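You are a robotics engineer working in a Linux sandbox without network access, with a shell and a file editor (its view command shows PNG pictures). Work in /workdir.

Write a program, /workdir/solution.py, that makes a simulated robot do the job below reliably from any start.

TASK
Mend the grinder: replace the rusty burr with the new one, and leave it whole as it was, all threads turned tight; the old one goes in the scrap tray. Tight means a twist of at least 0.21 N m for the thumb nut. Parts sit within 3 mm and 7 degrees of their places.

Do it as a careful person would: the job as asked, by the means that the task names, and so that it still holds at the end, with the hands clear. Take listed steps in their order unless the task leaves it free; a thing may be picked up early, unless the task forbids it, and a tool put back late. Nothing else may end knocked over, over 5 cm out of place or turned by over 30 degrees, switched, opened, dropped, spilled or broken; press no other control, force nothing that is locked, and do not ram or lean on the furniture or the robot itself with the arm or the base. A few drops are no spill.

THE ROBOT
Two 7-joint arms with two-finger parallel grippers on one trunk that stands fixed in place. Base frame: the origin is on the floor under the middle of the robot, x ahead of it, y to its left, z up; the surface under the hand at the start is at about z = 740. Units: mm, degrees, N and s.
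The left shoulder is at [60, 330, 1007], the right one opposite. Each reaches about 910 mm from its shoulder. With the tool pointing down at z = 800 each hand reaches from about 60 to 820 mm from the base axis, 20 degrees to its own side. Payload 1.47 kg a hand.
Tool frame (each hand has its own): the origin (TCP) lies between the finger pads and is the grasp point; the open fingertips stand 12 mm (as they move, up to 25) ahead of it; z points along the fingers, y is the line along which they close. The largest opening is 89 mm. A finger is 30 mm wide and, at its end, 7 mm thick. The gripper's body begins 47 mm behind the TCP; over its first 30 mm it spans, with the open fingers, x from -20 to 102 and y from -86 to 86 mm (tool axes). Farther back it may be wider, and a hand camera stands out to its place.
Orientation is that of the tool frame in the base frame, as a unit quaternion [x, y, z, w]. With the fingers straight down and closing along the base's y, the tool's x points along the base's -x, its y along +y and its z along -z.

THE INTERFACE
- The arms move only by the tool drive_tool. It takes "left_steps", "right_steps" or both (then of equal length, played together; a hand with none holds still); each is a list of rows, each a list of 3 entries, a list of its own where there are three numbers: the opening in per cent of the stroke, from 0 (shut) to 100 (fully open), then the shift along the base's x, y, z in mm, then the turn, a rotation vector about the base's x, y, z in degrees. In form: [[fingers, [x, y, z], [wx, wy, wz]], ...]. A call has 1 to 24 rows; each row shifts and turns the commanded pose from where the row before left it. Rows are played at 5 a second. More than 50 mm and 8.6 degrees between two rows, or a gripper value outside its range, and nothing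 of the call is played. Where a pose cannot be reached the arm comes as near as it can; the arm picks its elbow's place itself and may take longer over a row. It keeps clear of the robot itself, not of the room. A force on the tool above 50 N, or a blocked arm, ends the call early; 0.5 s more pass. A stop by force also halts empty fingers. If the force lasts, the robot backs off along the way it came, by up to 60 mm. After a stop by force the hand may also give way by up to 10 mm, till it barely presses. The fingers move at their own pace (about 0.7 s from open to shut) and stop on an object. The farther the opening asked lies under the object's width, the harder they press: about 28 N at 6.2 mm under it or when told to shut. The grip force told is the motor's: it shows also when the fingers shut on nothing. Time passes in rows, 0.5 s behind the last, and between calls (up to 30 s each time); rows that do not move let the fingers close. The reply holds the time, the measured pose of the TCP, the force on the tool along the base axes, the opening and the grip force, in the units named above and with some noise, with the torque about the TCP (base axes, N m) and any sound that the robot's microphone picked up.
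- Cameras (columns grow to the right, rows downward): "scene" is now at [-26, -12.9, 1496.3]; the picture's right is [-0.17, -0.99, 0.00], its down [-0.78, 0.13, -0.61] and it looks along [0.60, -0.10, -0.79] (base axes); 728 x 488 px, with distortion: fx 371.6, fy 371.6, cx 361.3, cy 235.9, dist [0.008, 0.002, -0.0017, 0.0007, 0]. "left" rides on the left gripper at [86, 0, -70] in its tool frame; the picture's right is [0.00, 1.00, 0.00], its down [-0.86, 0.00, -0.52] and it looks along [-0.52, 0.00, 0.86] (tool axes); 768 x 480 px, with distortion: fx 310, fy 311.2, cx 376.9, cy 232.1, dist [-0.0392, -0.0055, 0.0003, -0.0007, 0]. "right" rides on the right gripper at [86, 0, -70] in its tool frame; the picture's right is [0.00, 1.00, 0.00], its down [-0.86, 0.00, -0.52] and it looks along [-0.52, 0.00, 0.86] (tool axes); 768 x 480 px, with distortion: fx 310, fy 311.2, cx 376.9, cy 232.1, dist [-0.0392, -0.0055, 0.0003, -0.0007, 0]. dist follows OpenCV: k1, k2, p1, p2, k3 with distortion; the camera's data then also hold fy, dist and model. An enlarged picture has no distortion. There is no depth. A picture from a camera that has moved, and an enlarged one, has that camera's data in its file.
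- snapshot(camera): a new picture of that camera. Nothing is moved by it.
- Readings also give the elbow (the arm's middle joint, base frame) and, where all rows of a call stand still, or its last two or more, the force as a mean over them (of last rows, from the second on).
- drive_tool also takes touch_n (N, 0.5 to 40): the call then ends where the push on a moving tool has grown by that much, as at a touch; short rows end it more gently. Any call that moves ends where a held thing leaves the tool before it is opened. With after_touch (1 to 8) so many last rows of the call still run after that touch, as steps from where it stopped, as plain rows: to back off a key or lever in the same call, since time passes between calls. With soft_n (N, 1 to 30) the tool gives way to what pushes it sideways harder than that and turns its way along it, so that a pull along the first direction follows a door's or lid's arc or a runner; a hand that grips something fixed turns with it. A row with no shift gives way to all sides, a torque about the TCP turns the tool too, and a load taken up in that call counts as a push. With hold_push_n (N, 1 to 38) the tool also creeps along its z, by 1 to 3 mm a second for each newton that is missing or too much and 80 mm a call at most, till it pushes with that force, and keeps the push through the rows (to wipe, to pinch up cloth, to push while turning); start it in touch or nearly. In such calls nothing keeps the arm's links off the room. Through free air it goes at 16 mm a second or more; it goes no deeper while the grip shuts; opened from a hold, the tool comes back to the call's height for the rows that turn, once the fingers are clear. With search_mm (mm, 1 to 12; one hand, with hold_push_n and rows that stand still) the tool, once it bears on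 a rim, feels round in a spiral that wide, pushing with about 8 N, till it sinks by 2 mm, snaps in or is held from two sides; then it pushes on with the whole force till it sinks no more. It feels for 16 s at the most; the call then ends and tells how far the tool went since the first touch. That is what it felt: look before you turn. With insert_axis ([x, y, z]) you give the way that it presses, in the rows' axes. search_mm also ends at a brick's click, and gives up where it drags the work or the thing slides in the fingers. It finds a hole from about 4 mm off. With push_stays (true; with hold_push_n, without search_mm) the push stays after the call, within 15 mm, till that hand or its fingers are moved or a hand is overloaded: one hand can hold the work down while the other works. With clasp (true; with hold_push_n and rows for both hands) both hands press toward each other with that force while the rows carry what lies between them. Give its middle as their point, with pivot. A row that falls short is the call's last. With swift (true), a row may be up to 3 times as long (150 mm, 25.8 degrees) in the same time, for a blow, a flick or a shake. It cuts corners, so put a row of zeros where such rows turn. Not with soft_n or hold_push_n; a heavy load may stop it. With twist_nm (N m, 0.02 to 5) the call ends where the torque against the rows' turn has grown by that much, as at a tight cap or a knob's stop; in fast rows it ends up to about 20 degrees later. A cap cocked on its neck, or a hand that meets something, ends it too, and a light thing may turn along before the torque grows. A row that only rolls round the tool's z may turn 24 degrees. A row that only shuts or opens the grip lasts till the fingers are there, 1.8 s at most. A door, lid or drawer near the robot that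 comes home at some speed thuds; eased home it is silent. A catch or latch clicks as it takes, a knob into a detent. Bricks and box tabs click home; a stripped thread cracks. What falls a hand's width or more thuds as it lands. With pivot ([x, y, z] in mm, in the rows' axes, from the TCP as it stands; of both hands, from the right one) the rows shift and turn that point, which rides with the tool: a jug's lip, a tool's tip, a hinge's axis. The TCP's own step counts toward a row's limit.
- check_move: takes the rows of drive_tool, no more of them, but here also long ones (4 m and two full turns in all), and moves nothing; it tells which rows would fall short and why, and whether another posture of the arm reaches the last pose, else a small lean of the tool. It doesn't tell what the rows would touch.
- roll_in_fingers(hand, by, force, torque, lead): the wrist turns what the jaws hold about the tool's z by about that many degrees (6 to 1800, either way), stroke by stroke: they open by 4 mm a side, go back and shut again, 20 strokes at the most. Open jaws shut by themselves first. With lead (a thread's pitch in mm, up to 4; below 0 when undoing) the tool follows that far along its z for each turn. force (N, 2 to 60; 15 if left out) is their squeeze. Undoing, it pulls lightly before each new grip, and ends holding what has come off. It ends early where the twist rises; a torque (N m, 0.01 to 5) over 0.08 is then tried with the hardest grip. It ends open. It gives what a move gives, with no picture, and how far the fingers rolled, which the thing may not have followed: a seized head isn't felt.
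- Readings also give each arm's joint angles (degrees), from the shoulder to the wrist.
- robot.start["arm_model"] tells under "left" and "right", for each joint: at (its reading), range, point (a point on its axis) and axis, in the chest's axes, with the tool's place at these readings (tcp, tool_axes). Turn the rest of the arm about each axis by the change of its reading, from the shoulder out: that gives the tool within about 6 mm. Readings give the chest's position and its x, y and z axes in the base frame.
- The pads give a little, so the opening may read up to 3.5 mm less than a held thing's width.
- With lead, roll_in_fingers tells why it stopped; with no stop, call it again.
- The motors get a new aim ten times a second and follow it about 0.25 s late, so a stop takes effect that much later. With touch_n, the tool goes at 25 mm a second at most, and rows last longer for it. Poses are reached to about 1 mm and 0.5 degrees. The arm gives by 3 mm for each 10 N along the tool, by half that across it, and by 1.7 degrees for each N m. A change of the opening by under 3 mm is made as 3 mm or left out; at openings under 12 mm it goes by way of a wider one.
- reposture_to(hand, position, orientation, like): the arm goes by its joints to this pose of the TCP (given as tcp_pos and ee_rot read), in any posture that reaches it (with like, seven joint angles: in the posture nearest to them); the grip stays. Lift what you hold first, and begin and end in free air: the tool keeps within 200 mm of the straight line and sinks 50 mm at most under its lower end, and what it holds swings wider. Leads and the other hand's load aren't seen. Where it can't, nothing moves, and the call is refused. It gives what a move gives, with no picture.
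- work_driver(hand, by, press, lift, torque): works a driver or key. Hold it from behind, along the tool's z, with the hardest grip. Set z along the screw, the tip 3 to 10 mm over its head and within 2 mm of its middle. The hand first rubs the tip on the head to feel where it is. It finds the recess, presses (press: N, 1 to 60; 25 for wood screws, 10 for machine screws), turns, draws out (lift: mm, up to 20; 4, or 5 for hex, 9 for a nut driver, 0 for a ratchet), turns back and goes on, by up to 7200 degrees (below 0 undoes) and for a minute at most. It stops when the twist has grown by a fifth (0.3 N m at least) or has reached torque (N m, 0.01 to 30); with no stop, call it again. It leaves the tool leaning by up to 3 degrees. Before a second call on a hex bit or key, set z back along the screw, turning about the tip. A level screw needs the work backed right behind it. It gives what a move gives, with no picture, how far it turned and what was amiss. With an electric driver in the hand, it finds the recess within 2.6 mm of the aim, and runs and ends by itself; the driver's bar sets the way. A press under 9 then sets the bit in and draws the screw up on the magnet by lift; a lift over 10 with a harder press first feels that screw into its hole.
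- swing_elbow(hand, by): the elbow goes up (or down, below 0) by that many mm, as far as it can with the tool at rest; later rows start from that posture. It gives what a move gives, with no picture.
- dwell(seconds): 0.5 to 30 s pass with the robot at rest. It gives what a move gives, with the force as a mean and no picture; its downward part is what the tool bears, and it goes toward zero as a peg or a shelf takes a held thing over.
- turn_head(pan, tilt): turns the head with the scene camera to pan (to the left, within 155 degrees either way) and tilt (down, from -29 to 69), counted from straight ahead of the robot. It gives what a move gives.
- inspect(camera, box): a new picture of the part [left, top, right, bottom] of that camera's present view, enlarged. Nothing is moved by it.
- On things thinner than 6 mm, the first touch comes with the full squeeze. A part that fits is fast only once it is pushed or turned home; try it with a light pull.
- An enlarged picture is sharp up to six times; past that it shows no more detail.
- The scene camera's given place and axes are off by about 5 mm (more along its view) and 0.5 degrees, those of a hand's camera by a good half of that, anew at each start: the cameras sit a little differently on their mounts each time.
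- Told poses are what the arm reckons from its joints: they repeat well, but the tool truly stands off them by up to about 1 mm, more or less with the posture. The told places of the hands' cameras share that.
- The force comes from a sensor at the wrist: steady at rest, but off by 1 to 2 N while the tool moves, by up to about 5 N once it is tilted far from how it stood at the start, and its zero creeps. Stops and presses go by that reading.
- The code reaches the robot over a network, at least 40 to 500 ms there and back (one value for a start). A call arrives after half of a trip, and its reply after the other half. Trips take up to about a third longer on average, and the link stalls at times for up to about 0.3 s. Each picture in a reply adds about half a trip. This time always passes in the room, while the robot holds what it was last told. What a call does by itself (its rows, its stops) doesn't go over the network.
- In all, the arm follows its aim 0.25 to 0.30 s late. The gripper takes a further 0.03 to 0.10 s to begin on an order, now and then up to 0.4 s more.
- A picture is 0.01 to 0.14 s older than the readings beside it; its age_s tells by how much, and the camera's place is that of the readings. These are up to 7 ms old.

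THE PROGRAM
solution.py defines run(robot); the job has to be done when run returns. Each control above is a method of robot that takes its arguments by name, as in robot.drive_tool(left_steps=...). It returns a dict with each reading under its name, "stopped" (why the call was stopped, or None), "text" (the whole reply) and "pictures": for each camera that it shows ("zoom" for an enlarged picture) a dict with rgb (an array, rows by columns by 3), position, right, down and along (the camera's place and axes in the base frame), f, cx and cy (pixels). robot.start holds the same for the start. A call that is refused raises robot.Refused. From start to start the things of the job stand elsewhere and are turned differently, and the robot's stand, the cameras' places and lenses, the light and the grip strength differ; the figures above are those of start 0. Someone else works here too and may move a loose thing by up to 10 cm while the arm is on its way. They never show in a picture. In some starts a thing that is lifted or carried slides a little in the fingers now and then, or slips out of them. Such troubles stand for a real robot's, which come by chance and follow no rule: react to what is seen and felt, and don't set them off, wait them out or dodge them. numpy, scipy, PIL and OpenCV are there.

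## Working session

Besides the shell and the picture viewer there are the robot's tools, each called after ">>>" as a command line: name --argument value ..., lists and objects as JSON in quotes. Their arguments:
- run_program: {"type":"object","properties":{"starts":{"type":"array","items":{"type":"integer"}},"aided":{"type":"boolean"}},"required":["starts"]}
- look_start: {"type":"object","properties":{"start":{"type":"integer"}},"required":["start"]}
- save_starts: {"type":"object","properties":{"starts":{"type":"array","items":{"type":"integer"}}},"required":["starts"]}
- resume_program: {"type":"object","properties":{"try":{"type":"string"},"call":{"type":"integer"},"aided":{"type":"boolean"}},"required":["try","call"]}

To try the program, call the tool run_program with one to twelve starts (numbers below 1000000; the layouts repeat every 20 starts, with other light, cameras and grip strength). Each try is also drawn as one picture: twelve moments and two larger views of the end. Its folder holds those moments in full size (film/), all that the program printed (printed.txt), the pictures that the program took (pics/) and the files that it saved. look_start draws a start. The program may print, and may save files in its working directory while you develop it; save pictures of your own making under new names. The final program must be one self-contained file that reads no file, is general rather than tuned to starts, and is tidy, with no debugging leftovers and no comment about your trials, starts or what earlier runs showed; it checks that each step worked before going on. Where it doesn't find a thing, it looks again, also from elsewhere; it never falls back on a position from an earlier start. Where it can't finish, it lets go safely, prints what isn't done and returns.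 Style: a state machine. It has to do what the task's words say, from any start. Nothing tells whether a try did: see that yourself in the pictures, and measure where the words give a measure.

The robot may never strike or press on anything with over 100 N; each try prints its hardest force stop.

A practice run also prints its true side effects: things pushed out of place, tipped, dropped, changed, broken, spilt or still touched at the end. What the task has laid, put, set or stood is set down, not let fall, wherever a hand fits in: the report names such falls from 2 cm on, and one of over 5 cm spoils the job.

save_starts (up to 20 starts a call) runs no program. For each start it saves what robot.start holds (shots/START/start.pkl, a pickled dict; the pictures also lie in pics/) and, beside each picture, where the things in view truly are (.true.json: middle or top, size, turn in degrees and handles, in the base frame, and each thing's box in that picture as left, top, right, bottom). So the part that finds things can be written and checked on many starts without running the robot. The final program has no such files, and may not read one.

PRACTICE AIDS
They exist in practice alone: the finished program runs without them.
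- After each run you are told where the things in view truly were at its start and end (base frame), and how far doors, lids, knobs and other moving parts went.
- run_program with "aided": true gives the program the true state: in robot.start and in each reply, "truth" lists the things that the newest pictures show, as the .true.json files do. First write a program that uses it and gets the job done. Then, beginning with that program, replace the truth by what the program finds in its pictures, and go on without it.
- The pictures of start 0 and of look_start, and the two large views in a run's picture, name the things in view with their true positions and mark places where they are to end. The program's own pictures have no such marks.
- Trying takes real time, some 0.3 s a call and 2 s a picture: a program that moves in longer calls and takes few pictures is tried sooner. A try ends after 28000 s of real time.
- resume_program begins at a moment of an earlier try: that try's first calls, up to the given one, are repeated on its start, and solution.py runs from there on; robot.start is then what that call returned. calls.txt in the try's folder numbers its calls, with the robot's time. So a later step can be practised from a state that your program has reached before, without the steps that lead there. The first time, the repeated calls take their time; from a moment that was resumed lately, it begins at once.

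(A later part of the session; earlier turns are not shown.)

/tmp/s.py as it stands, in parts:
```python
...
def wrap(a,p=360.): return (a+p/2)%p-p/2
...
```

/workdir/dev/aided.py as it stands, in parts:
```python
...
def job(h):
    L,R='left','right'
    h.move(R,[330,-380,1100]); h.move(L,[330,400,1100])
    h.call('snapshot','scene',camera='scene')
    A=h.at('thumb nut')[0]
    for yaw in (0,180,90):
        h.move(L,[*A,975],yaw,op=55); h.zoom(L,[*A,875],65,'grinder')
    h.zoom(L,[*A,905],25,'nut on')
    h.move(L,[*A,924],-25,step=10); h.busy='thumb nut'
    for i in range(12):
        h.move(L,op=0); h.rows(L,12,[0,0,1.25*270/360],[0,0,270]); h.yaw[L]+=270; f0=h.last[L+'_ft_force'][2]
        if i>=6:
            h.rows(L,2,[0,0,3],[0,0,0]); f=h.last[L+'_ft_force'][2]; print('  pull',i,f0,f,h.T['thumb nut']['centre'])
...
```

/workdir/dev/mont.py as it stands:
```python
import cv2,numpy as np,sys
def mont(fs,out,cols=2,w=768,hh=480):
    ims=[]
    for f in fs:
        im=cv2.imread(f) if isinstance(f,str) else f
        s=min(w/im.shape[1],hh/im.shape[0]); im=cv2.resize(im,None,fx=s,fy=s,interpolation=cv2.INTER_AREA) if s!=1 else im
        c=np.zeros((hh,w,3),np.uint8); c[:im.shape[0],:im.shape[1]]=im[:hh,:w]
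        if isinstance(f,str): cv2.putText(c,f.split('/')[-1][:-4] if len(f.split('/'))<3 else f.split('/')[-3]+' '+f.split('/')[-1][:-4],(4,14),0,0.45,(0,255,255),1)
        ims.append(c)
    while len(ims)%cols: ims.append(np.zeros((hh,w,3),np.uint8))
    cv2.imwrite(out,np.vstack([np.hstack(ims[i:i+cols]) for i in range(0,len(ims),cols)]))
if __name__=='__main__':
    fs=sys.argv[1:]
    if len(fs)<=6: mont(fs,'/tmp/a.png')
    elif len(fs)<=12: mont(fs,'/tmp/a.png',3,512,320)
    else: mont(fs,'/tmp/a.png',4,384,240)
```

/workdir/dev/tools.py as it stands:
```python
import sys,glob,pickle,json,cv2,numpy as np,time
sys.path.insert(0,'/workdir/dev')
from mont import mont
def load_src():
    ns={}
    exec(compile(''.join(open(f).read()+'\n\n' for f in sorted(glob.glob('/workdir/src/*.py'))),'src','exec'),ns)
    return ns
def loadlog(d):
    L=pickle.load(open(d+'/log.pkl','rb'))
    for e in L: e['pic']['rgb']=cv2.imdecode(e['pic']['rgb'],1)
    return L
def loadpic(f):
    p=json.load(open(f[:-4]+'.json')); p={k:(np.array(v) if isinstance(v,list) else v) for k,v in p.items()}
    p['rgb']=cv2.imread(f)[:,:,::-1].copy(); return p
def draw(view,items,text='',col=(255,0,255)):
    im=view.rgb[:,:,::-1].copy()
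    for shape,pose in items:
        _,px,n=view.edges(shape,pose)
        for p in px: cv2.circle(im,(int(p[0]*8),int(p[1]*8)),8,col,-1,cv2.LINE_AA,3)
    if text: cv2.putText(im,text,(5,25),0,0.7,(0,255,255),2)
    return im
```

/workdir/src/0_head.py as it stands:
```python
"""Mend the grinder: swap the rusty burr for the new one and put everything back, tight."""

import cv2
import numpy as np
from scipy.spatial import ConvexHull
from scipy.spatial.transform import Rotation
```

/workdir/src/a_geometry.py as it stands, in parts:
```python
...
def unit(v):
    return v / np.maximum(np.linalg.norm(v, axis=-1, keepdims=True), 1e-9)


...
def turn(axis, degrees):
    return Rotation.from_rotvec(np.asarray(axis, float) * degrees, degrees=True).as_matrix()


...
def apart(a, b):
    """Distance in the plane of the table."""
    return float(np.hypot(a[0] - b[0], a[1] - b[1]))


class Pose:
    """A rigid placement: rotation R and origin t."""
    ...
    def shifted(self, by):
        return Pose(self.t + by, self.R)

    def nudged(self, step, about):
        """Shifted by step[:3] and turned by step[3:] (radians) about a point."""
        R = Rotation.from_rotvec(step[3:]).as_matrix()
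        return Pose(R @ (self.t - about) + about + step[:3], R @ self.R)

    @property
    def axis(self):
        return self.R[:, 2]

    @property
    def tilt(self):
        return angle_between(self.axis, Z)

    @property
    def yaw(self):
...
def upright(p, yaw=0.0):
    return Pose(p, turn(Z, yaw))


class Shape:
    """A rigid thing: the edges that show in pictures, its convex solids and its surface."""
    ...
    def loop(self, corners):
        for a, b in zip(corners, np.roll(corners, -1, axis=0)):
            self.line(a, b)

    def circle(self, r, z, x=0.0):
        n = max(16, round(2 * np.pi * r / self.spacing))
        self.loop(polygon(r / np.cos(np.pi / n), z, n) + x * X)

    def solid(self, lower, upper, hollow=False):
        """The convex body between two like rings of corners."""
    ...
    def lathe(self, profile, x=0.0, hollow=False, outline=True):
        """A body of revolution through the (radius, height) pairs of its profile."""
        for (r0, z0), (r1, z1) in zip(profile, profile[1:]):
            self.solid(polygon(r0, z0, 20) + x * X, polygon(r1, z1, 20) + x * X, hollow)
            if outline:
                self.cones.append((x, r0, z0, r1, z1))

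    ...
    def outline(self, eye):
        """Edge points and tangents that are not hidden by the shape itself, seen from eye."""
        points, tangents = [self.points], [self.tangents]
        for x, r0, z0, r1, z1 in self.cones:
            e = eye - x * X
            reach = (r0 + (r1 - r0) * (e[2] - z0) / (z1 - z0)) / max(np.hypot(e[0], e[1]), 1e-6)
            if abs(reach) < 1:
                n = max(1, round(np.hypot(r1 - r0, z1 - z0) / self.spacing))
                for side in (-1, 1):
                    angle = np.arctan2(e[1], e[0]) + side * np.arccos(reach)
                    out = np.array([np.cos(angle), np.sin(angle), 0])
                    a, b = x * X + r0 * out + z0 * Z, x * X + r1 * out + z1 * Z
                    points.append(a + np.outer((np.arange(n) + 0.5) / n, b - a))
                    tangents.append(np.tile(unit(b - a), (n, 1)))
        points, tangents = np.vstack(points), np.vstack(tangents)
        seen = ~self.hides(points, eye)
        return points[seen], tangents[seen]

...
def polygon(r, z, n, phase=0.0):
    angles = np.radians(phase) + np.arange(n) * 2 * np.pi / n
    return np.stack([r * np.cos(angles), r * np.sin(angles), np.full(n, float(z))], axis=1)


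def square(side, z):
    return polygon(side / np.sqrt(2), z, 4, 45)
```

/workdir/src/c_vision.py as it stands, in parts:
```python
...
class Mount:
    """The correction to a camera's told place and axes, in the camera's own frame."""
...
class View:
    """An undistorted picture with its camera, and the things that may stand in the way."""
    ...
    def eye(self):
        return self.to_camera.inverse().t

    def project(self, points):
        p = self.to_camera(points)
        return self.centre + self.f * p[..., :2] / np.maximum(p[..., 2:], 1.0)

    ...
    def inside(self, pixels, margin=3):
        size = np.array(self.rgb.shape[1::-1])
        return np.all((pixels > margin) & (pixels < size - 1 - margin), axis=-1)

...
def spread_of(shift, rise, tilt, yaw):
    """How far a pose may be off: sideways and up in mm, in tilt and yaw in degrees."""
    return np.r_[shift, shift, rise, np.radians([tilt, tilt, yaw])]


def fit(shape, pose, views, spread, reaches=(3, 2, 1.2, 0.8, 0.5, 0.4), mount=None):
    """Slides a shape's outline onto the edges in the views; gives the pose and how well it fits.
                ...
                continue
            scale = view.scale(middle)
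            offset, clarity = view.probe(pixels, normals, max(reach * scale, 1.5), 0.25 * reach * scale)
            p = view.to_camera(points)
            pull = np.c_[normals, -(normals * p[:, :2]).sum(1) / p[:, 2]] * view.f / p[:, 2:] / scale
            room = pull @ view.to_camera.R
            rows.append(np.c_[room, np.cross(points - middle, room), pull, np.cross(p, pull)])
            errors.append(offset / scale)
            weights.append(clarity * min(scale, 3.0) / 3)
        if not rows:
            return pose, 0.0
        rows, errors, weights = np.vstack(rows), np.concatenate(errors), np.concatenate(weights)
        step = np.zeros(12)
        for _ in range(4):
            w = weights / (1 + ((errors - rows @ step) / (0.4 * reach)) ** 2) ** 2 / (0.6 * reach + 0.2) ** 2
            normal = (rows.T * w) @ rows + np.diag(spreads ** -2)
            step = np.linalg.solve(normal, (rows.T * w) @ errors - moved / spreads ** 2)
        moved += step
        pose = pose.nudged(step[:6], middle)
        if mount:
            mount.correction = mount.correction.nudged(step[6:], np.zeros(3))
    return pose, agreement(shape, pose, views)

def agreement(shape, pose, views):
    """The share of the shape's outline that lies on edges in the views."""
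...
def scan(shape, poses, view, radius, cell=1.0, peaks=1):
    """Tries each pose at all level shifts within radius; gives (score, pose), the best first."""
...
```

```bash
cd /workdir && python - <<'EOF'
import pickle,numpy as np
for i in range(20):
    s=pickle.load(open(f'shots/{i}/start.pkl','rb'))
    print(i,s['left_tcp_pos'],s['left_ee_rot'],s['right_tcp_pos'],s['right_ee_rot'],s['head pan, tilt'],round(s['pictures']['scene']['f']),round(s['pictures']['left']['f']),round(s['pictures']['right']['f']),s['pictures']['left']['rgb'].shape, s['left_joint angles'][6],s['right_joint angles'][6])
EOF
```

```text
0 [409.8, 215.6, 1124.4] [-0.001, 1.0, 0.0, 0.0] [365.3, -140.4, 1093.8] [-0.001, 1.0, 0.0, 0.0] [-9.6, 52.2] 372 310 310 (480, 768, 3) -136.9 -139.6
1 [370.1, 128.4, 1100.2] [0.0, 1.0, 0.0, 0.0] [343.7, -187.6, 1115.3] [0.0, 1.0, 0.0, 0.0] [-14.5, 50.9] 348 310 310 (480, 768, 3) -138.0 -135.6
2 [366.1, 137.8, 1138.7] [-0.001, 1.0, -0.001, -0.001] [340.6, -193.9, 1201.3] [0.001, 1.0, 0.001, 0.0] [-12.9, 54.6] 342 310 310 (480, 768, 3) -138.7 -137.3
3 [367.7, 133.8, 1150.7] [0.001, 1.0, 0.0, 0.0] [349.2, -176.1, 1153.0] [0.001, 1.0, 0.0, 0.0] [-13.8, 55.2] 294 310 310 (480, 768, 3) -139.1 -136.1
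4 [364.7, 141.6, 1108.0] [0.0, 1.0, 0.0, -0.002] [365.5, -140.4, 1108.4] [0.0, 1.0, 0.0, 0.0] [-3.1, 50.9] 316 310 310 (480, 768, 3) -135.6 -139.9
5 [346.9, 180.1, 1174.6] [0.001, 1.0, -0.001, -0.001] [373.3, -119.1, 1172.3] [0.001, 1.0, 0.0, 0.0] [-4.1, 50.7] 295 310 310 (480, 768, 3) -142.9 -140.9
6 [356.1, 161.0, 1175.9] [0.001, 1.0, -0.001, 0.0] [373.1, -118.4, 1177.5] [0.0, 1.0, 0.002, -0.001] [-5.4, 51.0] 333 310 310 (480, 768, 3) -140.5 -141.4
7 [367.9, 135.1, 1129.6] [0.0, 1.0, 0.0, -0.001] [355.5, -163.7, 1129.5] [0.0, 1.0, 0.0, 0.0] [5.4, 49.3] 364 310 310 (480, 768, 3) -136.5 -136.2
8 [373.1, 117.2, 1113.9] [0.0, 1.0, 0.0, 0.0] [354.6, -167.7, 1144.4] [0.0, 1.0, 0.001, 0.001] [0.8, 51.6] 287 310 310 (480, 768, 3) -142.4 -136.3
9 [365.9, 137.8, 1114.7] [0.002, 1.0, 0.0, -0.001] [332.2, -207.8, 1158.9] [0.0, 1.0, -0.001, -0.001] [-4.9, 49.4] 314 310 310 (480, 768, 3) -145.2 -137.6
10 [376.4, 108.4, 1199.8] [0.0, 1.0, 0.0, 0.0] [349.2, -176.2, 1163.2] [0.0, 1.0, 0.0, 0.0] [-17.5, 51.5] 360 310 310 (480, 768, 3) -144.0 -137.6
11 [376.6, 106.3, 1132.0] [0.0, 1.0, 0.0, 0.0] [420.4, -254.0, 1122.8] [0.0, 1.0, 0.0, 0.0] [-11.0, 50.1] 347 310 310 (480, 768, 3) -141.3 -137.2
12 [352.7, 171.2, 1183.1] [-0.001, 1.0, 0.0, -0.001] [372.7, -120.9, 1109.2] [0.0, 1.0, 0.0, 0.0] [5.1, 53.3] 333 310 310 (480, 768, 3) -143.2 -140.3
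13 [371.1, 125.0, 1147.8] [0.0, 1.0, 0.0, 0.001] [324.1, -219.9, 1189.0] [0.0, 1.0, 0.0, 0.0] [-2.3, 48.2] 284 310 310 (480, 768, 3) -141.8 -136.1
14 [376.5, 105.1, 1178.8] [0.001, 1.0, 0.0, 0.0] [394.4, -241.9, 1094.0] [0.0, 1.0, 0.0, 0.0] [-1.8, 51.3] 334 310 310 (480, 768, 3) -142.4 -139.2
15 [372.5, 121.1, 1124.0] [0.0, 1.0, 0.0, 0.0] [366.1, -139.7, 1160.6] [0.0, 1.0, 0.0, 0.0] [-13.2, 54.7] 312 310 310 (480, 768, 3) -142.7 -140.9
16 [337.5, 198.3, 1153.5] [0.001, 1.0, 0.0, 0.0] [368.7, -131.6, 1097.8] [0.001, 1.0, 0.001, 0.0] [1.7, 48.5] 374 310 310 (480, 768, 3) -138.7 -139.8
17 [354.4, 168.3, 1171.2] [0.001, 1.0, 0.0, 0.0] [370.1, -125.8, 1133.0] [0.0, 1.0, 0.002, 0.001] [-4.6, 50.3] 296 310 310 (480, 768, 3) -140.5 -140.7
18 [393.7, 243.1, 1094.5] [0.0, 1.0, -0.002, 0.001] [381.5, -86.1, 1133.9] [-0.001, 1.0, 0.0, 0.0] [5.0, 47.5] 384 310 310 (480, 768, 3) -140.2 -141.6
19 [378.9, 100.8, 1158.3] [0.002, 1.0, -0.001, 0.004] [374.3, -272.3, 1120.8] [0.001, 1.0, 0.0, 0.0] [-9.0, 59.5] 370 310 310 (480, 768, 3) -142.1 -138.7
```

```bash
cd /workdir && python - <<'EOF'
import re
s=open('src/a_geometry.py').read()
s=s.replace("self.cones.append((x, r0, z0, r1, z1))","self.cones.append((x * X + z0 * Z, r0, z1 - z0, r1))")
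old=s[s.index("    @property\n    def middle"):s.index("        points, tangents = np.vstack(points), np.vstack(tangents)")]
new='''    def add(self, other, pose):
        """Takes in another shape that stands upright at a pose."""
        self.points = np.vstack([self.points, pose(other.points)])
        self.tangents = np.vstack([self.tangents, other.tangents @ pose.R.T])
        self.surface = np.vstack([self.surface, pose(other.surface)])
        self.cones += [(pose(foot), *rest) for foot, *rest in other.cones]
        for planes, hollow in other.solids:
            normals = planes[:, :3] @ pose.R.T
            self.solids.append((np.c_[normals, planes[:, 3] - normals @ pose.t], hollow))

    @cached_property
    def middle(self):
        return (self.surface.min(0) + self.surface.max(0)) / 2

    @cached_property
    def radius(self):
        return float(np.linalg.norm(self.surface - self.middle, axis=1).max())

    def outline(self, eye):
        """Edge points and tangents that are not hidden by the shape itself, seen from eye."""
        points, tangents = [self.points], [self.tangents]
        for foot, r0, height, r1 in self.cones:
            e = eye - foot
            reach = (r0 + (r1 - r0) * e[2] / height) / max(np.hypot(e[0], e[1]), 1e-6)
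            if abs(reach) < 1:
                n = max(1, round(np.hypot(r1 - r0, height) / self.spacing))
                for side in (-1, 1):
                    angle = np.arctan2(e[1], e[0]) + side * np.arccos(reach)
                    out = np.array([np.cos(angle), np.sin(angle), 0])
                    along = (r1 - r0) * out + height * Z
                    points.append(foot + r0 * out + np.outer((np.arange(n) + 0.5) / n, along))
                    tangents.append(np.tile(unit(along), (n, 1)))
'''
s=s.replace(old,new)
open('src/a_geometry.py','w').write(s)
h=open('src/0_head.py').read().replace("import cv2\n","from functools import cached_property\n\nimport cv2\n")
open('src/0_head.py','w').write(h)
EOF
cat > dev/dims3.py <<'EOF'
from tools import *
globals().update(load_src())
def fitdims(make,d,free,sets,n=3,steps=(0.3,.12,.05)):
    # sets: list of [pose, views, spread]
    for it in range(n):
        sh=make(d)
        for s in sets:
            if it==0: s[0]=scan(sh,[s[0]],s[1][0],10 if sh.radius<100 else 30,1 if sh.radius<100 else 3)[0][1]
            s[0],sc=fit(sh,s[0],s[1],s[2],reaches=(3,2,1.2,.8,.5) if it==0 else (.8,.5,.4))
        for k in free:
            best=[]
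            for dv in np.arange(-6,7)*steps[it]:
                e=dict(d); e[k]+=dv; m=make(e)
                best.append((np.mean([agreement(m,s[0],s[1]) for s in sets]),dv))
            d[k]=round(float(d[k]+max(best)[1]),2)
        print(it,round(max(best)[0],3),d,[ (s[0].t.round(1),round(s[0].yaw,1)) for s in sets])
def burr(d):
    s=Shape(1.0)
    s.lathe([(12.7,0),(d['rim']-d['amp']-.1,22),(12,28)],outline=False)
    s.lathe([(12,28),(12,56)])
    s.circle(12,56); s.circle(12,28)
    s.loop(square(10.8,56))
    ring=polygon(1,0,96); a=np.arange(96)*2*np.pi/96
    s.loop(ring*(d['rim']+d['amp']*np.cos(16*(a-np.radians(d['ph']))))[:,None]+22*Z)
    return s
if __name__=='__main__':
    m=Mount(3,.4)
    sets=[]
    for r in ('011_start1','011_start2'):
        L=loadlog('/workdir/runs/'+r); print([(e['tag'],e['n']) for e in L])
        for e in L:
            if e['tag']=='rusty on':
                c=e['truth']['rusty burr']['centre']; sets.append([upright([c[0],c[1],820],-90),[View(e['pic'],m)],spread_of(3,3,.3,1)])
    d=dict(rim=24.3,amp=.5,ph=4.45)
    fitdims(burr,d,list(d),sets)
    mont([draw(s[1][0],[(burr(d),s[0])]) for s in sets],'/tmp/a.png')
EOF
cd dev && python dims3.py; grep -h "^leaflet" ../runs/012_start*/printed.txt | head -12
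```

```text
[('scene', 3), ('grinder', 5), ('grinder', 8), ('grinder', 11), ('nut on', 12), ('crank on', 75), ('rusty on', 89), ('lost', 94), ('lost', 96)]
[('scene', 3), ('grinder', 5), ('grinder', 8), ('grinder', 11), ('nut on', 12), ('lost', 59), ('lost', 61)]
0 0.553 {'rim': 24.6, 'amp': 0.2, 'ph': 5.05} [(array([566.8,  39.5, 826.8]), np.float64(-90.2))]
1 0.634 {'rim': 24.72, 'amp': 0.32, 'ph': 4.45} [(array([566.8,  39.2, 827.3]), np.float64(-90.2))]
2 0.645 {'rim': 24.72, 'amp': 0.32, 'ph': 4.4} [(array([567. ,  39.1, 826.8]), np.float64(-90.1))]
leaflet {'name': 'leaflet', 'centre': [808.0, -21.0, 873.0], 'size': [420.0, 193.0, 265.0], 'yaw': -92.0, 'tilt': 0, 'foot_top_z': [740.0, 1005.0]}
leaflet {'name': 'leaflet', 'centre': [840.0, 172.0, 873.0], 'size': [420.0, 193.0, 265.0], 'yaw': -93.0, 'tilt': 0, 'foot_top_z': [740.0, 1005.0]}
leaflet {'name': 'leaflet', 'centre': [756.0, -132.0, 873.0], 'size': [420.0, 193.0, 265.0], 'yaw': -91.0, 'tilt': 0, 'foot_top_z': [740.0, 1005.0]}
leaflet {'name': 'leaflet', 'centre': [829.0, -46.0, 873.0], 'size': [420.0, 193.0, 265.0], 'yaw': -107.0, 'tilt': 0, 'foot_top_z': [740.0, 1005.0]}
leaflet {'name': 'leaflet', 'centre': [814.0, 217.0, 873.0], 'size': [420.0, 193.0, 265.0], 'yaw': -101.0, 'tilt': 0, 'foot_top_z': [740.0, 1005.0]}
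leaflet {'name': 'leaflet', 'centre': [809.0, 189.0, 873.0], 'size': [420.0, 193.0, 265.0], 'yaw': -71.0, 'tilt': 0, 'foot_top_z': [740.0, 1005.0]}
leaflet {'name': 'leaflet', 'centre': [834.0, 168.0, 873.0], 'size': [420.0, 193.0, 265.0], 'yaw': -105.0, 'tilt': 0, 'foot_top_z': [740.0, 1005.0]}
leaflet {'name': 'leaflet', 'centre': [825.0, 61.0, 873.0], 'size': [420.0, 193.0, 265.0], 'yaw': -81.0, 'tilt': 0, 'foot_top_z': [740.0, 1005.0]}
leaflet {'name': 'leaflet', 'centre': [855.0, 202.0, 873.0], 'size': [420.0, 193.0, 265.0], 'yaw': -87.0, 'tilt': 0, 'foot_top_z': [740.0, 1005.0]}
leaflet {'name': 'leaflet', 'centre': [811.0, -21.0, 873.0], 'size': [420.0, 193.0, 265.0], 'yaw': -96.0, 'tilt': 0, 'foot_top_z': [740.0, 1005.0]}
leaflet {'name': 'leaflet', 'centre': [812.0, 57.0, 873.0], 'size': [420.0, 193.0, 265.0], 'yaw': -101.0, 'tilt': 0, 'foot_top_z': [740.0, 1005.0]}
leaflet {'name': 'leaflet', 'centre': [830.0, -111.0, 873.0], 'size': [420.0, 193.0, 265.0], 'yaw': -84.0, 'tilt': 0, 'foot_top_z': [740.0, 1005.0]}
```

View /tmp/a.png

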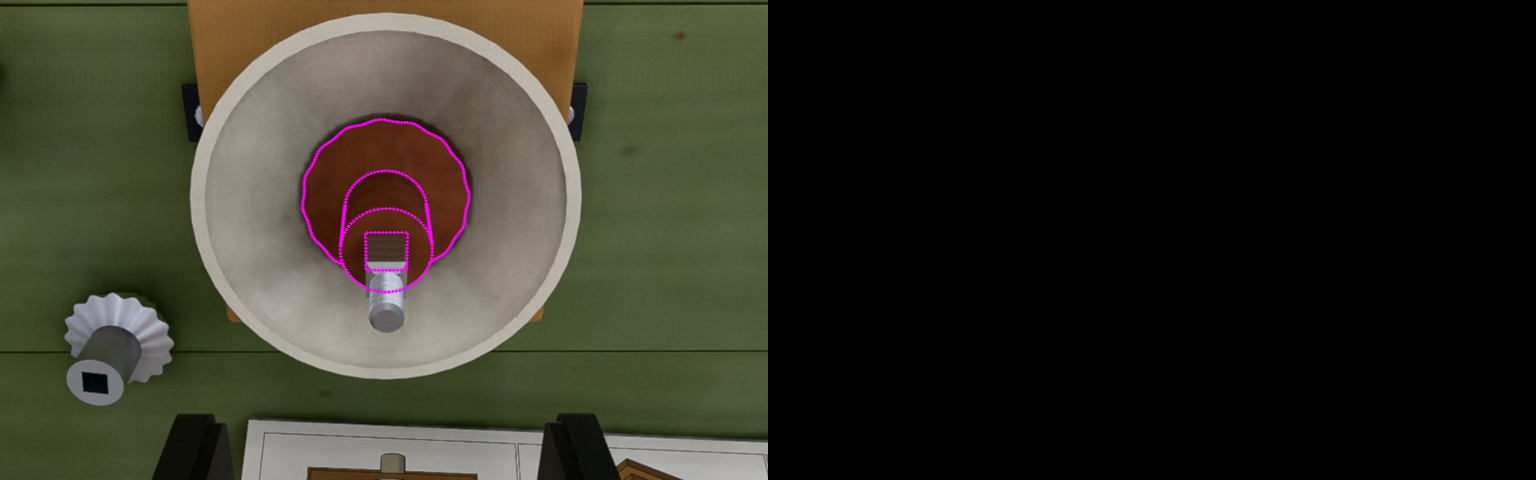

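```bash
cd /workdir && cat > src/b_models.py <<'EOF'
# ----------------------------------------------------------------------------- the things

# Sizes in mm. Each thing has its origin in the middle of its underside and z along its axis.
BORE, STUD_TOP, HOPPER_RIM, HOPPER_TOP, PITCH = 10.8, 171.0, 55.9, 115.9, 1.25
TRAY_INSIDE, TRAY_FLOOR = np.array([62.0, 47.0]), 4.0


def hopper_shape():
    shape = Shape(1.5)
    shape.lathe([(24, 77.5), (30.8, 105.2), (HOPPER_RIM, HOPPER_TOP)], hollow=True, outline=False)
    shape.circle(HOPPER_RIM, HOPPER_TOP)
    shape.circle(51.7, HOPPER_TOP)
    return shape


def shaft_shape():
    shape = Shape(1.0)
    shape.box((-5, -5, 80), (5, 5, 153), outline=False)
    shape.lathe([(4, 153), (4, STUD_TOP)], outline=False)
    return shape


def housing_shape():
    shape = Shape(2.0)
    for half, low, high, edge in ((61, 0, 8, 4), (55, 8, 70, None), (60, 70, 77.5, 75.5)):
        shape.box((-half, -half, low), (half, half, high), outline=False)
        if edge:
            shape.loop(square(2 * half, edge))
    shape.add(HOPPER, Pose())
    return shape


def fittings_shape():
    """The clamps and the drawer's knob, allowed for on every side of the housing."""
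    shape = Shape(1.5)
    shape.box((-86, -14, 0), (86, 14, 36), outline=False)
    shape.box((-14, -86, 0), (14, 86, 36), outline=False)
    return shape


def burr_shape(rim, tooth):
    shape = Shape(1.0)
    shape.lathe([(12.7, 0), (rim - tooth - 0.1, 22), (12, 28)], outline=False)
    shape.lathe([(12, 28), (12, 56)])
    shape.cones.append((np.zeros(3), 13.6, 22, rim + 0.7 * tooth))
    for r, z in ((13.4, 0), (12, 28), (12, 56)):
        shape.circle(r, z)
    for z in (0, 56):
        shape.loop(square(BORE, z))
    teeth = rim + tooth * np.cos(np.radians(16 * (np.arange(96) * 3.75 - 4.45)))
    shape.loop(polygon(1, 0, 96) * teeth[:, None] + 22 * Z)
    shape.surface = np.vstack([shape.surface, polygon(rim + tooth, 22, 64)])
    return shape


def crank_shape():
    shape = Shape(1.0)
    shape.lathe([(13, 0), (13, 20)])
    shape.box((10, -6, 0.3), (83, 6, 6))
    shape.lathe([(7, 6), (11, 16), (11.9, 34), (8, 42)], x=75.8)
    shape.circle(8, 42, x=75.8)
    for z in (0, 20):
        shape.circle(13, z)
        shape.loop(square(BORE, z))
    return shape


def nut_shape():
    shape = Shape(1.0)
    rings = [polygon(14.9, z, 12) for z in (4.8, 15)]
    shape.solid(*rings)
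    shape.cones.append((4.8 * Z, 14.7, 10.2, 14.7))
    shape.lathe([(9.7, 0), (9.7, 4.8)])
    for ring in rings:
        shape.loop(ring)
    for r, z in ((9.7, 0), (4.4, 0), (4.4, 15)):
        shape.circle(r, z)
    return shape


def tray_shape():
    shape = Shape(2.0)
    corners = np.array([[1, 1], [-1, 1], [-1, -1], [1, -1]])
    arcs = polygon(10, 0, 16, 11.25) + np.repeat(np.c_[corners * (TRAY_INSIDE - 7), [0] * 4], 4, axis=0)
    shape.solid(arcs, arcs + 22 * Z, hollow=True)
    shape.solid(arcs, arcs + TRAY_FLOOR * Z)
    shape.loop(arcs + 21 * Z)
    shape.loop(arcs + 1 * Z)
    return shape


def leaflet_shape():
    """A sheet that leans back along x on its stand."""
    shape = Shape(4.0)
    sheet = np.array([[0, -210, 0], [0, 210, 0], [135, 210, 265], [135, -210, 265]], float)
    shape.solid(sheet, sheet * [0, 1, 0] + [193, 0, 0] + sheet * [0, 0, 1])
    shape.loop(sheet)
    return shape


HOPPER, SHAFT, FITTINGS = hopper_shape(), shaft_shape(), fittings_shape()
HOUSING = housing_shape()


class Thing:
    """Something in the room: its shape, the ways it can lie and where it was last seen."""

    def __init__(self, name, shape, period, lying=(), paint=None):
        self.name, self.shape, self.period, self.paint = name, shape, period, paint
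        self.rests = [np.eye(3), *lying]
        self.pose = None

    @property
    def middle(self):
        return self.pose(self.shape.middle)

    @property
    def bottom(self):
        return self.pose(self.shape.surface)[:, 2].min()

    def laid(self, R, point):
        """The pose turned by R that has its middle over a point and its lowest part level with it."""
        middle = R @ self.shape.middle
        return Pose(point - [middle[0], middle[1], (self.shape.surface @ R[2]).min()], R)

    def lyings(self, step):
        """Every way to lie on a level surface, at headings at most step degrees apart."""
        for rest in self.rests:
            period = self.period if abs(rest[2, 2]) > 0.99 else 360
            for yaw in np.linspace(0, period, int(np.ceil(period / step)), endpoint=False):
                yield turn(Z, yaw) @ rest


class Part(Thing):
    """A part of the grinder: where the fingers can take it and how high it sits on the shaft."""

    def __init__(self, name, shape, period, lying, paint, sites, seat):
        super().__init__(name, shape, period, lying, paint)
        self.sites, self.seat = sites, seat


Site = namedtuple("Site", "middle width closings")


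def make_parts():
    """The thumb nut, the crank, the rusty burr and the new burr."""
    neck = [Site(45 * Z, 24, np.arange(0, 360, 15))]
    on_side = [turn(Y, tilt) for tilt in (62, 112, 180)]
    return (
        Part("thumb nut", nut_shape(), 30, [turn(Y, 90) @ turn(Z, 15), turn(Y, 180)], is_brass,
             [Site(10 * Z, 29, np.arange(15, 360, 30))], 156),
        Part("crank", crank_shape(), 360, [turn(X, 90), turn(X, -90)], is_black,
             [Site(13 * Z, 26, np.arange(0, 360, 30)), Site(27 * Z + 75.8 * X, 24, np.arange(0, 360, 30))], 136),
        Part("rusty burr", burr_shape(24.3, 0.35), 90, on_side, is_red, neck, 80),
        Part("new burr", burr_shape(24.3, 1.2), 90, on_side, is_grey, neck, 80))


# Paints: tests on hue (degrees), saturation and brightness (0 to 1).
def is_brass(hue, saturation, value):
    return (hue > 33) & (hue < 68) & (saturation > 0.5)


def is_black(hue, saturation, value):
    return value < 0.3


def is_red(hue, saturation, value):
    return ((hue < 33) | (hue > 335)) & (saturation > 0.4)


def is_grey(hue, saturation, value):
    return (saturation < 0.35) & (value > 0.2)
EOF
sed -i 's/^from functools import cached_property/from collections import namedtuple\nfrom functools import cached_property/' src/0_head.py
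python - <<'EOF'
s=open('/workdir/src/c_vision.py').read()
s=s.replace("weights.append(clarity * min(scale, 3.0) / 3)","weights.append(clarity * shape.spacing / 6 * (min(scale, 3.0) / 3) ** 2)")
s=s.replace("(0.6 * reach + 0.2) ** 2","(0.5 * reach + 0.1) ** 2")
open('/workdir/src/c_vision.py','w').write(s)
EOF
cat > dev/t_scene.py <<'EOF'
from tools import *
globals().update(load_src())
def sweep(thing,view,area,level,cell,step,keep=6,tile=None):
    tile=tile or 25*cell
    found=[]
    Rs=list(thing.lyings(step))
    if thing.name=='leaflet': Rs=[turn(Z,y) for y in np.arange(-36,37,step)]
    for x in np.arange(area[0][0],area[1][0]+1,1.5*tile):
        for y in np.arange(area[0][1],area[1][1]+1,1.5*tile):
            p=np.array([x,y,level])
            if view.inside(view.project(p)):
                found+=scan(thing.shape,[thing.laid(R,p) for R in Rs],view,tile,cell)[:2]
    found.sort(key=lambda e:-e[0])
    out=[fit(thing.shape,p,[view],spread_of(10,2,.3,5),reaches=cell*np.array([3,2,1.2,.8]))+(s,) for s,p in found[:keep]]
    return sorted(out,key=lambda e:-e[1])
nut,crank,rusty,new=make_parts()
G=Thing('grinder',HOUSING,90); T=Thing('tray',tray_shape(),180); Lf=Thing('leaflet',leaflet_shape(),360)
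ims=[]
for i in range(12):
    L=loadlog(f'/workdir/runs/012_start{i}'); e=[e for e in L if e['tag']=='scene'][0]
    v=View(e['pic'],Mount(5,.5)); t0=time.time(); items=[]
    for th,cell,step,area,name in ((G,2.5,7.5,((380,-300),(760,300)),'rusty burr'),(T,2.5,7.5,((350,-420),(760,420)),'scrap tray'),(Lf,4,3,((650,-300),(950,300)),'leaflet')):
        o=sweep(th,v,area,740,cell,step); th.pose=o[0][0]
        oth=[x for x in o if apart(x[0].t,th.pose.t)>30]
        print(i,th.name,(th.middle-e['truth'][name]['centre'])[:2].round(0),round(wrap(th.pose.yaw-e['truth'][name]['yaw']+(90 if th is Lf else 0),th.period if th is not Lf else 180),1),'fit %.2f scan %.2f'%o[0][1:],'other %.2f %.2f'%oth[0][1:] if oth else '','%.1fs'%(time.time()-t0))
        items.append((th.shape,th.pose))
    ims.append(draw(v,items)[50:370,110:622])
mont(ims,'/tmp/a.png',3,512,320)
EOF
cd dev && python t_scene.py
```

```text
0 grinder [ 2. -6.] 0.1 fit 0.49 scan 0.60  1.4s
0 tray [ 5. -9.] 0.0 fit 0.55 scan 0.82 other 0.43 0.61 2.7sTraceback (most recent call last):
  File "/workdir/dev/t_scene.py", line 25, in <module>
    print(i,th.name,(th.middle-e['truth'][name]['centre'])[:2].round(0),round(wrap(th.pose.yaw-e['truth'][name]['yaw']+(90 if th is Lf else 0),th.period if th is not Lf else 180),1),'fit %.2f scan %.2f'%o[0][1:],'other %.2f %.2f'%oth[0][1:] if oth else '','%.1fs'%(time.time()-t0))
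                               ~~~~~~~~~~^^^^^^
KeyError: 'leaflet'
```

View /tmp/a.png

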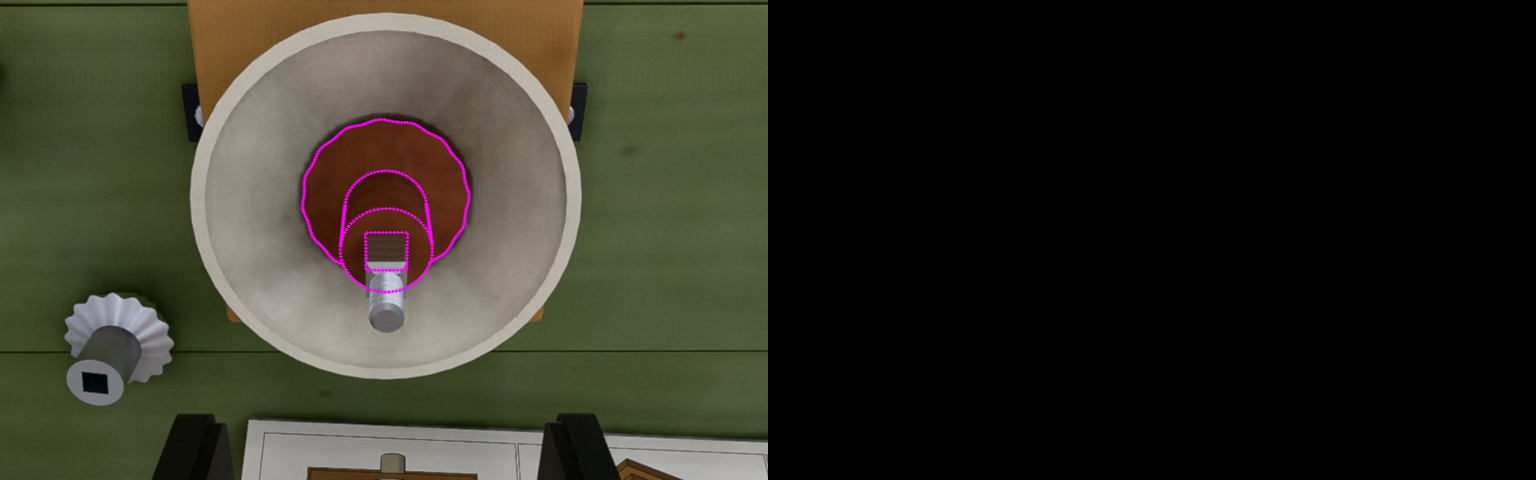

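```bash
cd /workdir/dev && sed -i "s/^    v=View(e\['pic'\],Mount(5,.5));/    e['truth']['leaflet']=L[-1]['truth'].get('leaflet',dict(centre=[0,0,0],yaw=0)); v=View(e['pic'],Mount(5,.5));/" t_scene.py && python t_scene.py
```

```text
0 grinder [ 2. -6.] 0.1 fit 0.49 scan 0.60  1.4s
0 tray [ 5. -9.] 0.0 fit 0.55 scan 0.82 other 0.43 0.61 3.0s
0 leaflet [14. -2.] -1.2 fit 0.42 scan 0.70  3.4s
1 grinder [-1.  7.] 0.4 fit 0.51 scan 0.61 other 0.15 0.46 1.3s
1 tray [-5. 11.] 0.6 fit 0.43 scan 0.84  2.8s
1 leaflet [21. 14.] -2.5 fit 0.51 scan 0.74 other 0.20 0.55 3.3s
2 grinder [-10.  -7.] -0.1 fit 0.48 scan 0.59 other 0.29 0.57 1.4sTraceback (most recent call last):
  File "/workdir/dev/t_scene.py", line 25, in <module>
    print(i,th.name,(th.middle-e['truth'][name]['centre'])[:2].round(0),round(wrap(th.pose.yaw-e['truth'][name]['yaw']+(90 if th is Lf else 0),th.period if th is not Lf else 180),1),'fit %.2f scan %.2f'%o[0][1:],'other %.2f %.2f'%oth[0][1:] if oth else '','%.1fs'%(time.time()-t0))
                               ~~~~~~~~~~^^^^^^
KeyError: 'scrap tray'
```

View /tmp/a.png

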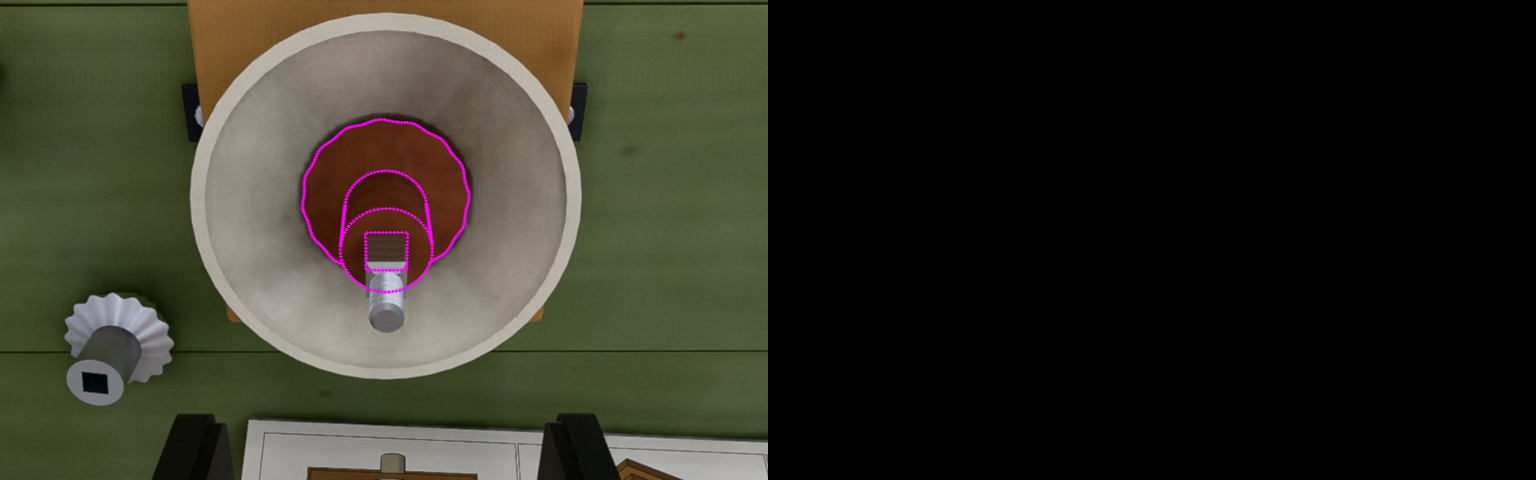

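```bash
cd /workdir/dev && sed -i "s/e\['truth'\]\['leaflet'\]=L\[-1\]\['truth'\].get('leaflet',dict(centre=\[0,0,0\],yaw=0));/e['truth']={**{k:dict(centre=[0,0,0],yaw=0) for k in ('leaflet','scrap tray')},**L[-1]['truth']};/" t_scene.py && python t_scene.py
```

```text
0 grinder [ 2. -6.] 0.1 fit 0.49 scan 0.60  1.2s
0 tray [ 5. -9.] 0.0 fit 0.55 scan 0.82 other 0.43 0.61 2.4s
0 leaflet [14. -2.] -1.2 fit 0.42 scan 0.70  2.9s
1 grinder [-1.  7.] 0.4 fit 0.51 scan 0.61 other 0.15 0.46 1.2s
1 tray [-5. 11.] 0.6 fit 0.43 scan 0.84  2.6s
1 leaflet [21. 14.] -2.5 fit 0.51 scan 0.74 other 0.20 0.55 3.0s
2 grinder [-10.  -7.] -0.1 fit 0.48 scan 0.59 other 0.29 0.57 1.1s
2 tray [-9. -3.] -0.0 fit 0.59 scan 0.85  2.5s
2 leaflet [ 3. -8.] -0.5 fit 0.61 scan 0.77  2.9s
3 grinder [-9. -6.] -0.0 fit 0.49 scan 0.58  1.3s
3 tray [-15.  -4.] 4.4 fit 0.43 scan 0.75 other 0.43 0.57 2.5s
3 leaflet [ 3. -6.] -1.0 fit 0.60 scan 0.77  2.9s
4 grinder [-2.  6.] -0.2 fit 0.49 scan 0.61 other 0.30 0.55 1.0s
4 tray [-1.  8.] -2.5 fit 0.54 scan 0.84  2.2s
4 leaflet [14.  8.] 1.1 fit 0.44 scan 0.70 other 0.20 0.55 2.5s
5 grinder [-18.  -9.] 0.0 fit 0.43 scan 0.60  1.2s
5 tray [-11.  -2.] -1.5 fit 0.55 scan 0.83  2.4s
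5 leaflet [-6. -6.] -0.2 fit 0.61 scan 0.65  2.8s
6 grinder [-7.  0.] -0.2 fit 0.49 scan 0.56 other 0.37 0.54 1.1s
6 tray [-5.  0.] 2.4 fit 0.60 scan 0.84 other 0.42 0.63 2.4s
6 leaflet [12.  9.] -3.2 fit 0.46 scan 0.77 other 0.23 0.58 2.9s
7 grinder [-13.   1.] -0.1 fit 0.49 scan 0.58 other 0.27 0.50 1.6s
7 tray [-14.   3.] -0.7 fit 0.56 scan 0.84  3.2s
7 leaflet [ 1. -1.] 0.2 fit 0.57 scan 0.69 other 0.51 0.47 3.6s
8 grinder [-14.  -0.] 0.1 fit 0.52 scan 0.68 other 0.33 0.54 1.3s
8 tray [-9. -1.] -2.2 fit 0.66 scan 0.86  2.5s
8 leaflet [-10.  -3.] -1.5 fit 0.56 scan 0.68  2.9s
9 grinder [-12.  -5.] -0.1 fit 0.48 scan 0.59 other 0.31 0.50 1.2s
9 tray [ -9. -10.] -2.8 fit 0.57 scan 0.71 other 0.47 0.61 2.4s
9 leaflet [307. 419.] -8.4 fit 0.42 scan 0.47 other 0.40 0.69 2.8s
10 grinder [ 8. -2.] -0.1 fit 0.47 scan 0.58 other 0.35 0.51 1.1s
10 tray [ 8. -3.] -1.9 fit 0.65 scan 0.83  2.3s
10 leaflet [34. -3.] -0.3 fit 0.45 scan 0.59 other 0.29 0.58 2.6s
11 grinder [-2.  6.] 0.2 fit 0.49 scan 0.60 other 0.27 0.51 1.1s
11 tray [1. 5.] 0.7 fit 0.61 scan 0.84  2.2s
11 leaflet [11.  5.] -0.6 fit 0.49 scan 0.67 other 0.24 0.49 2.6s
```

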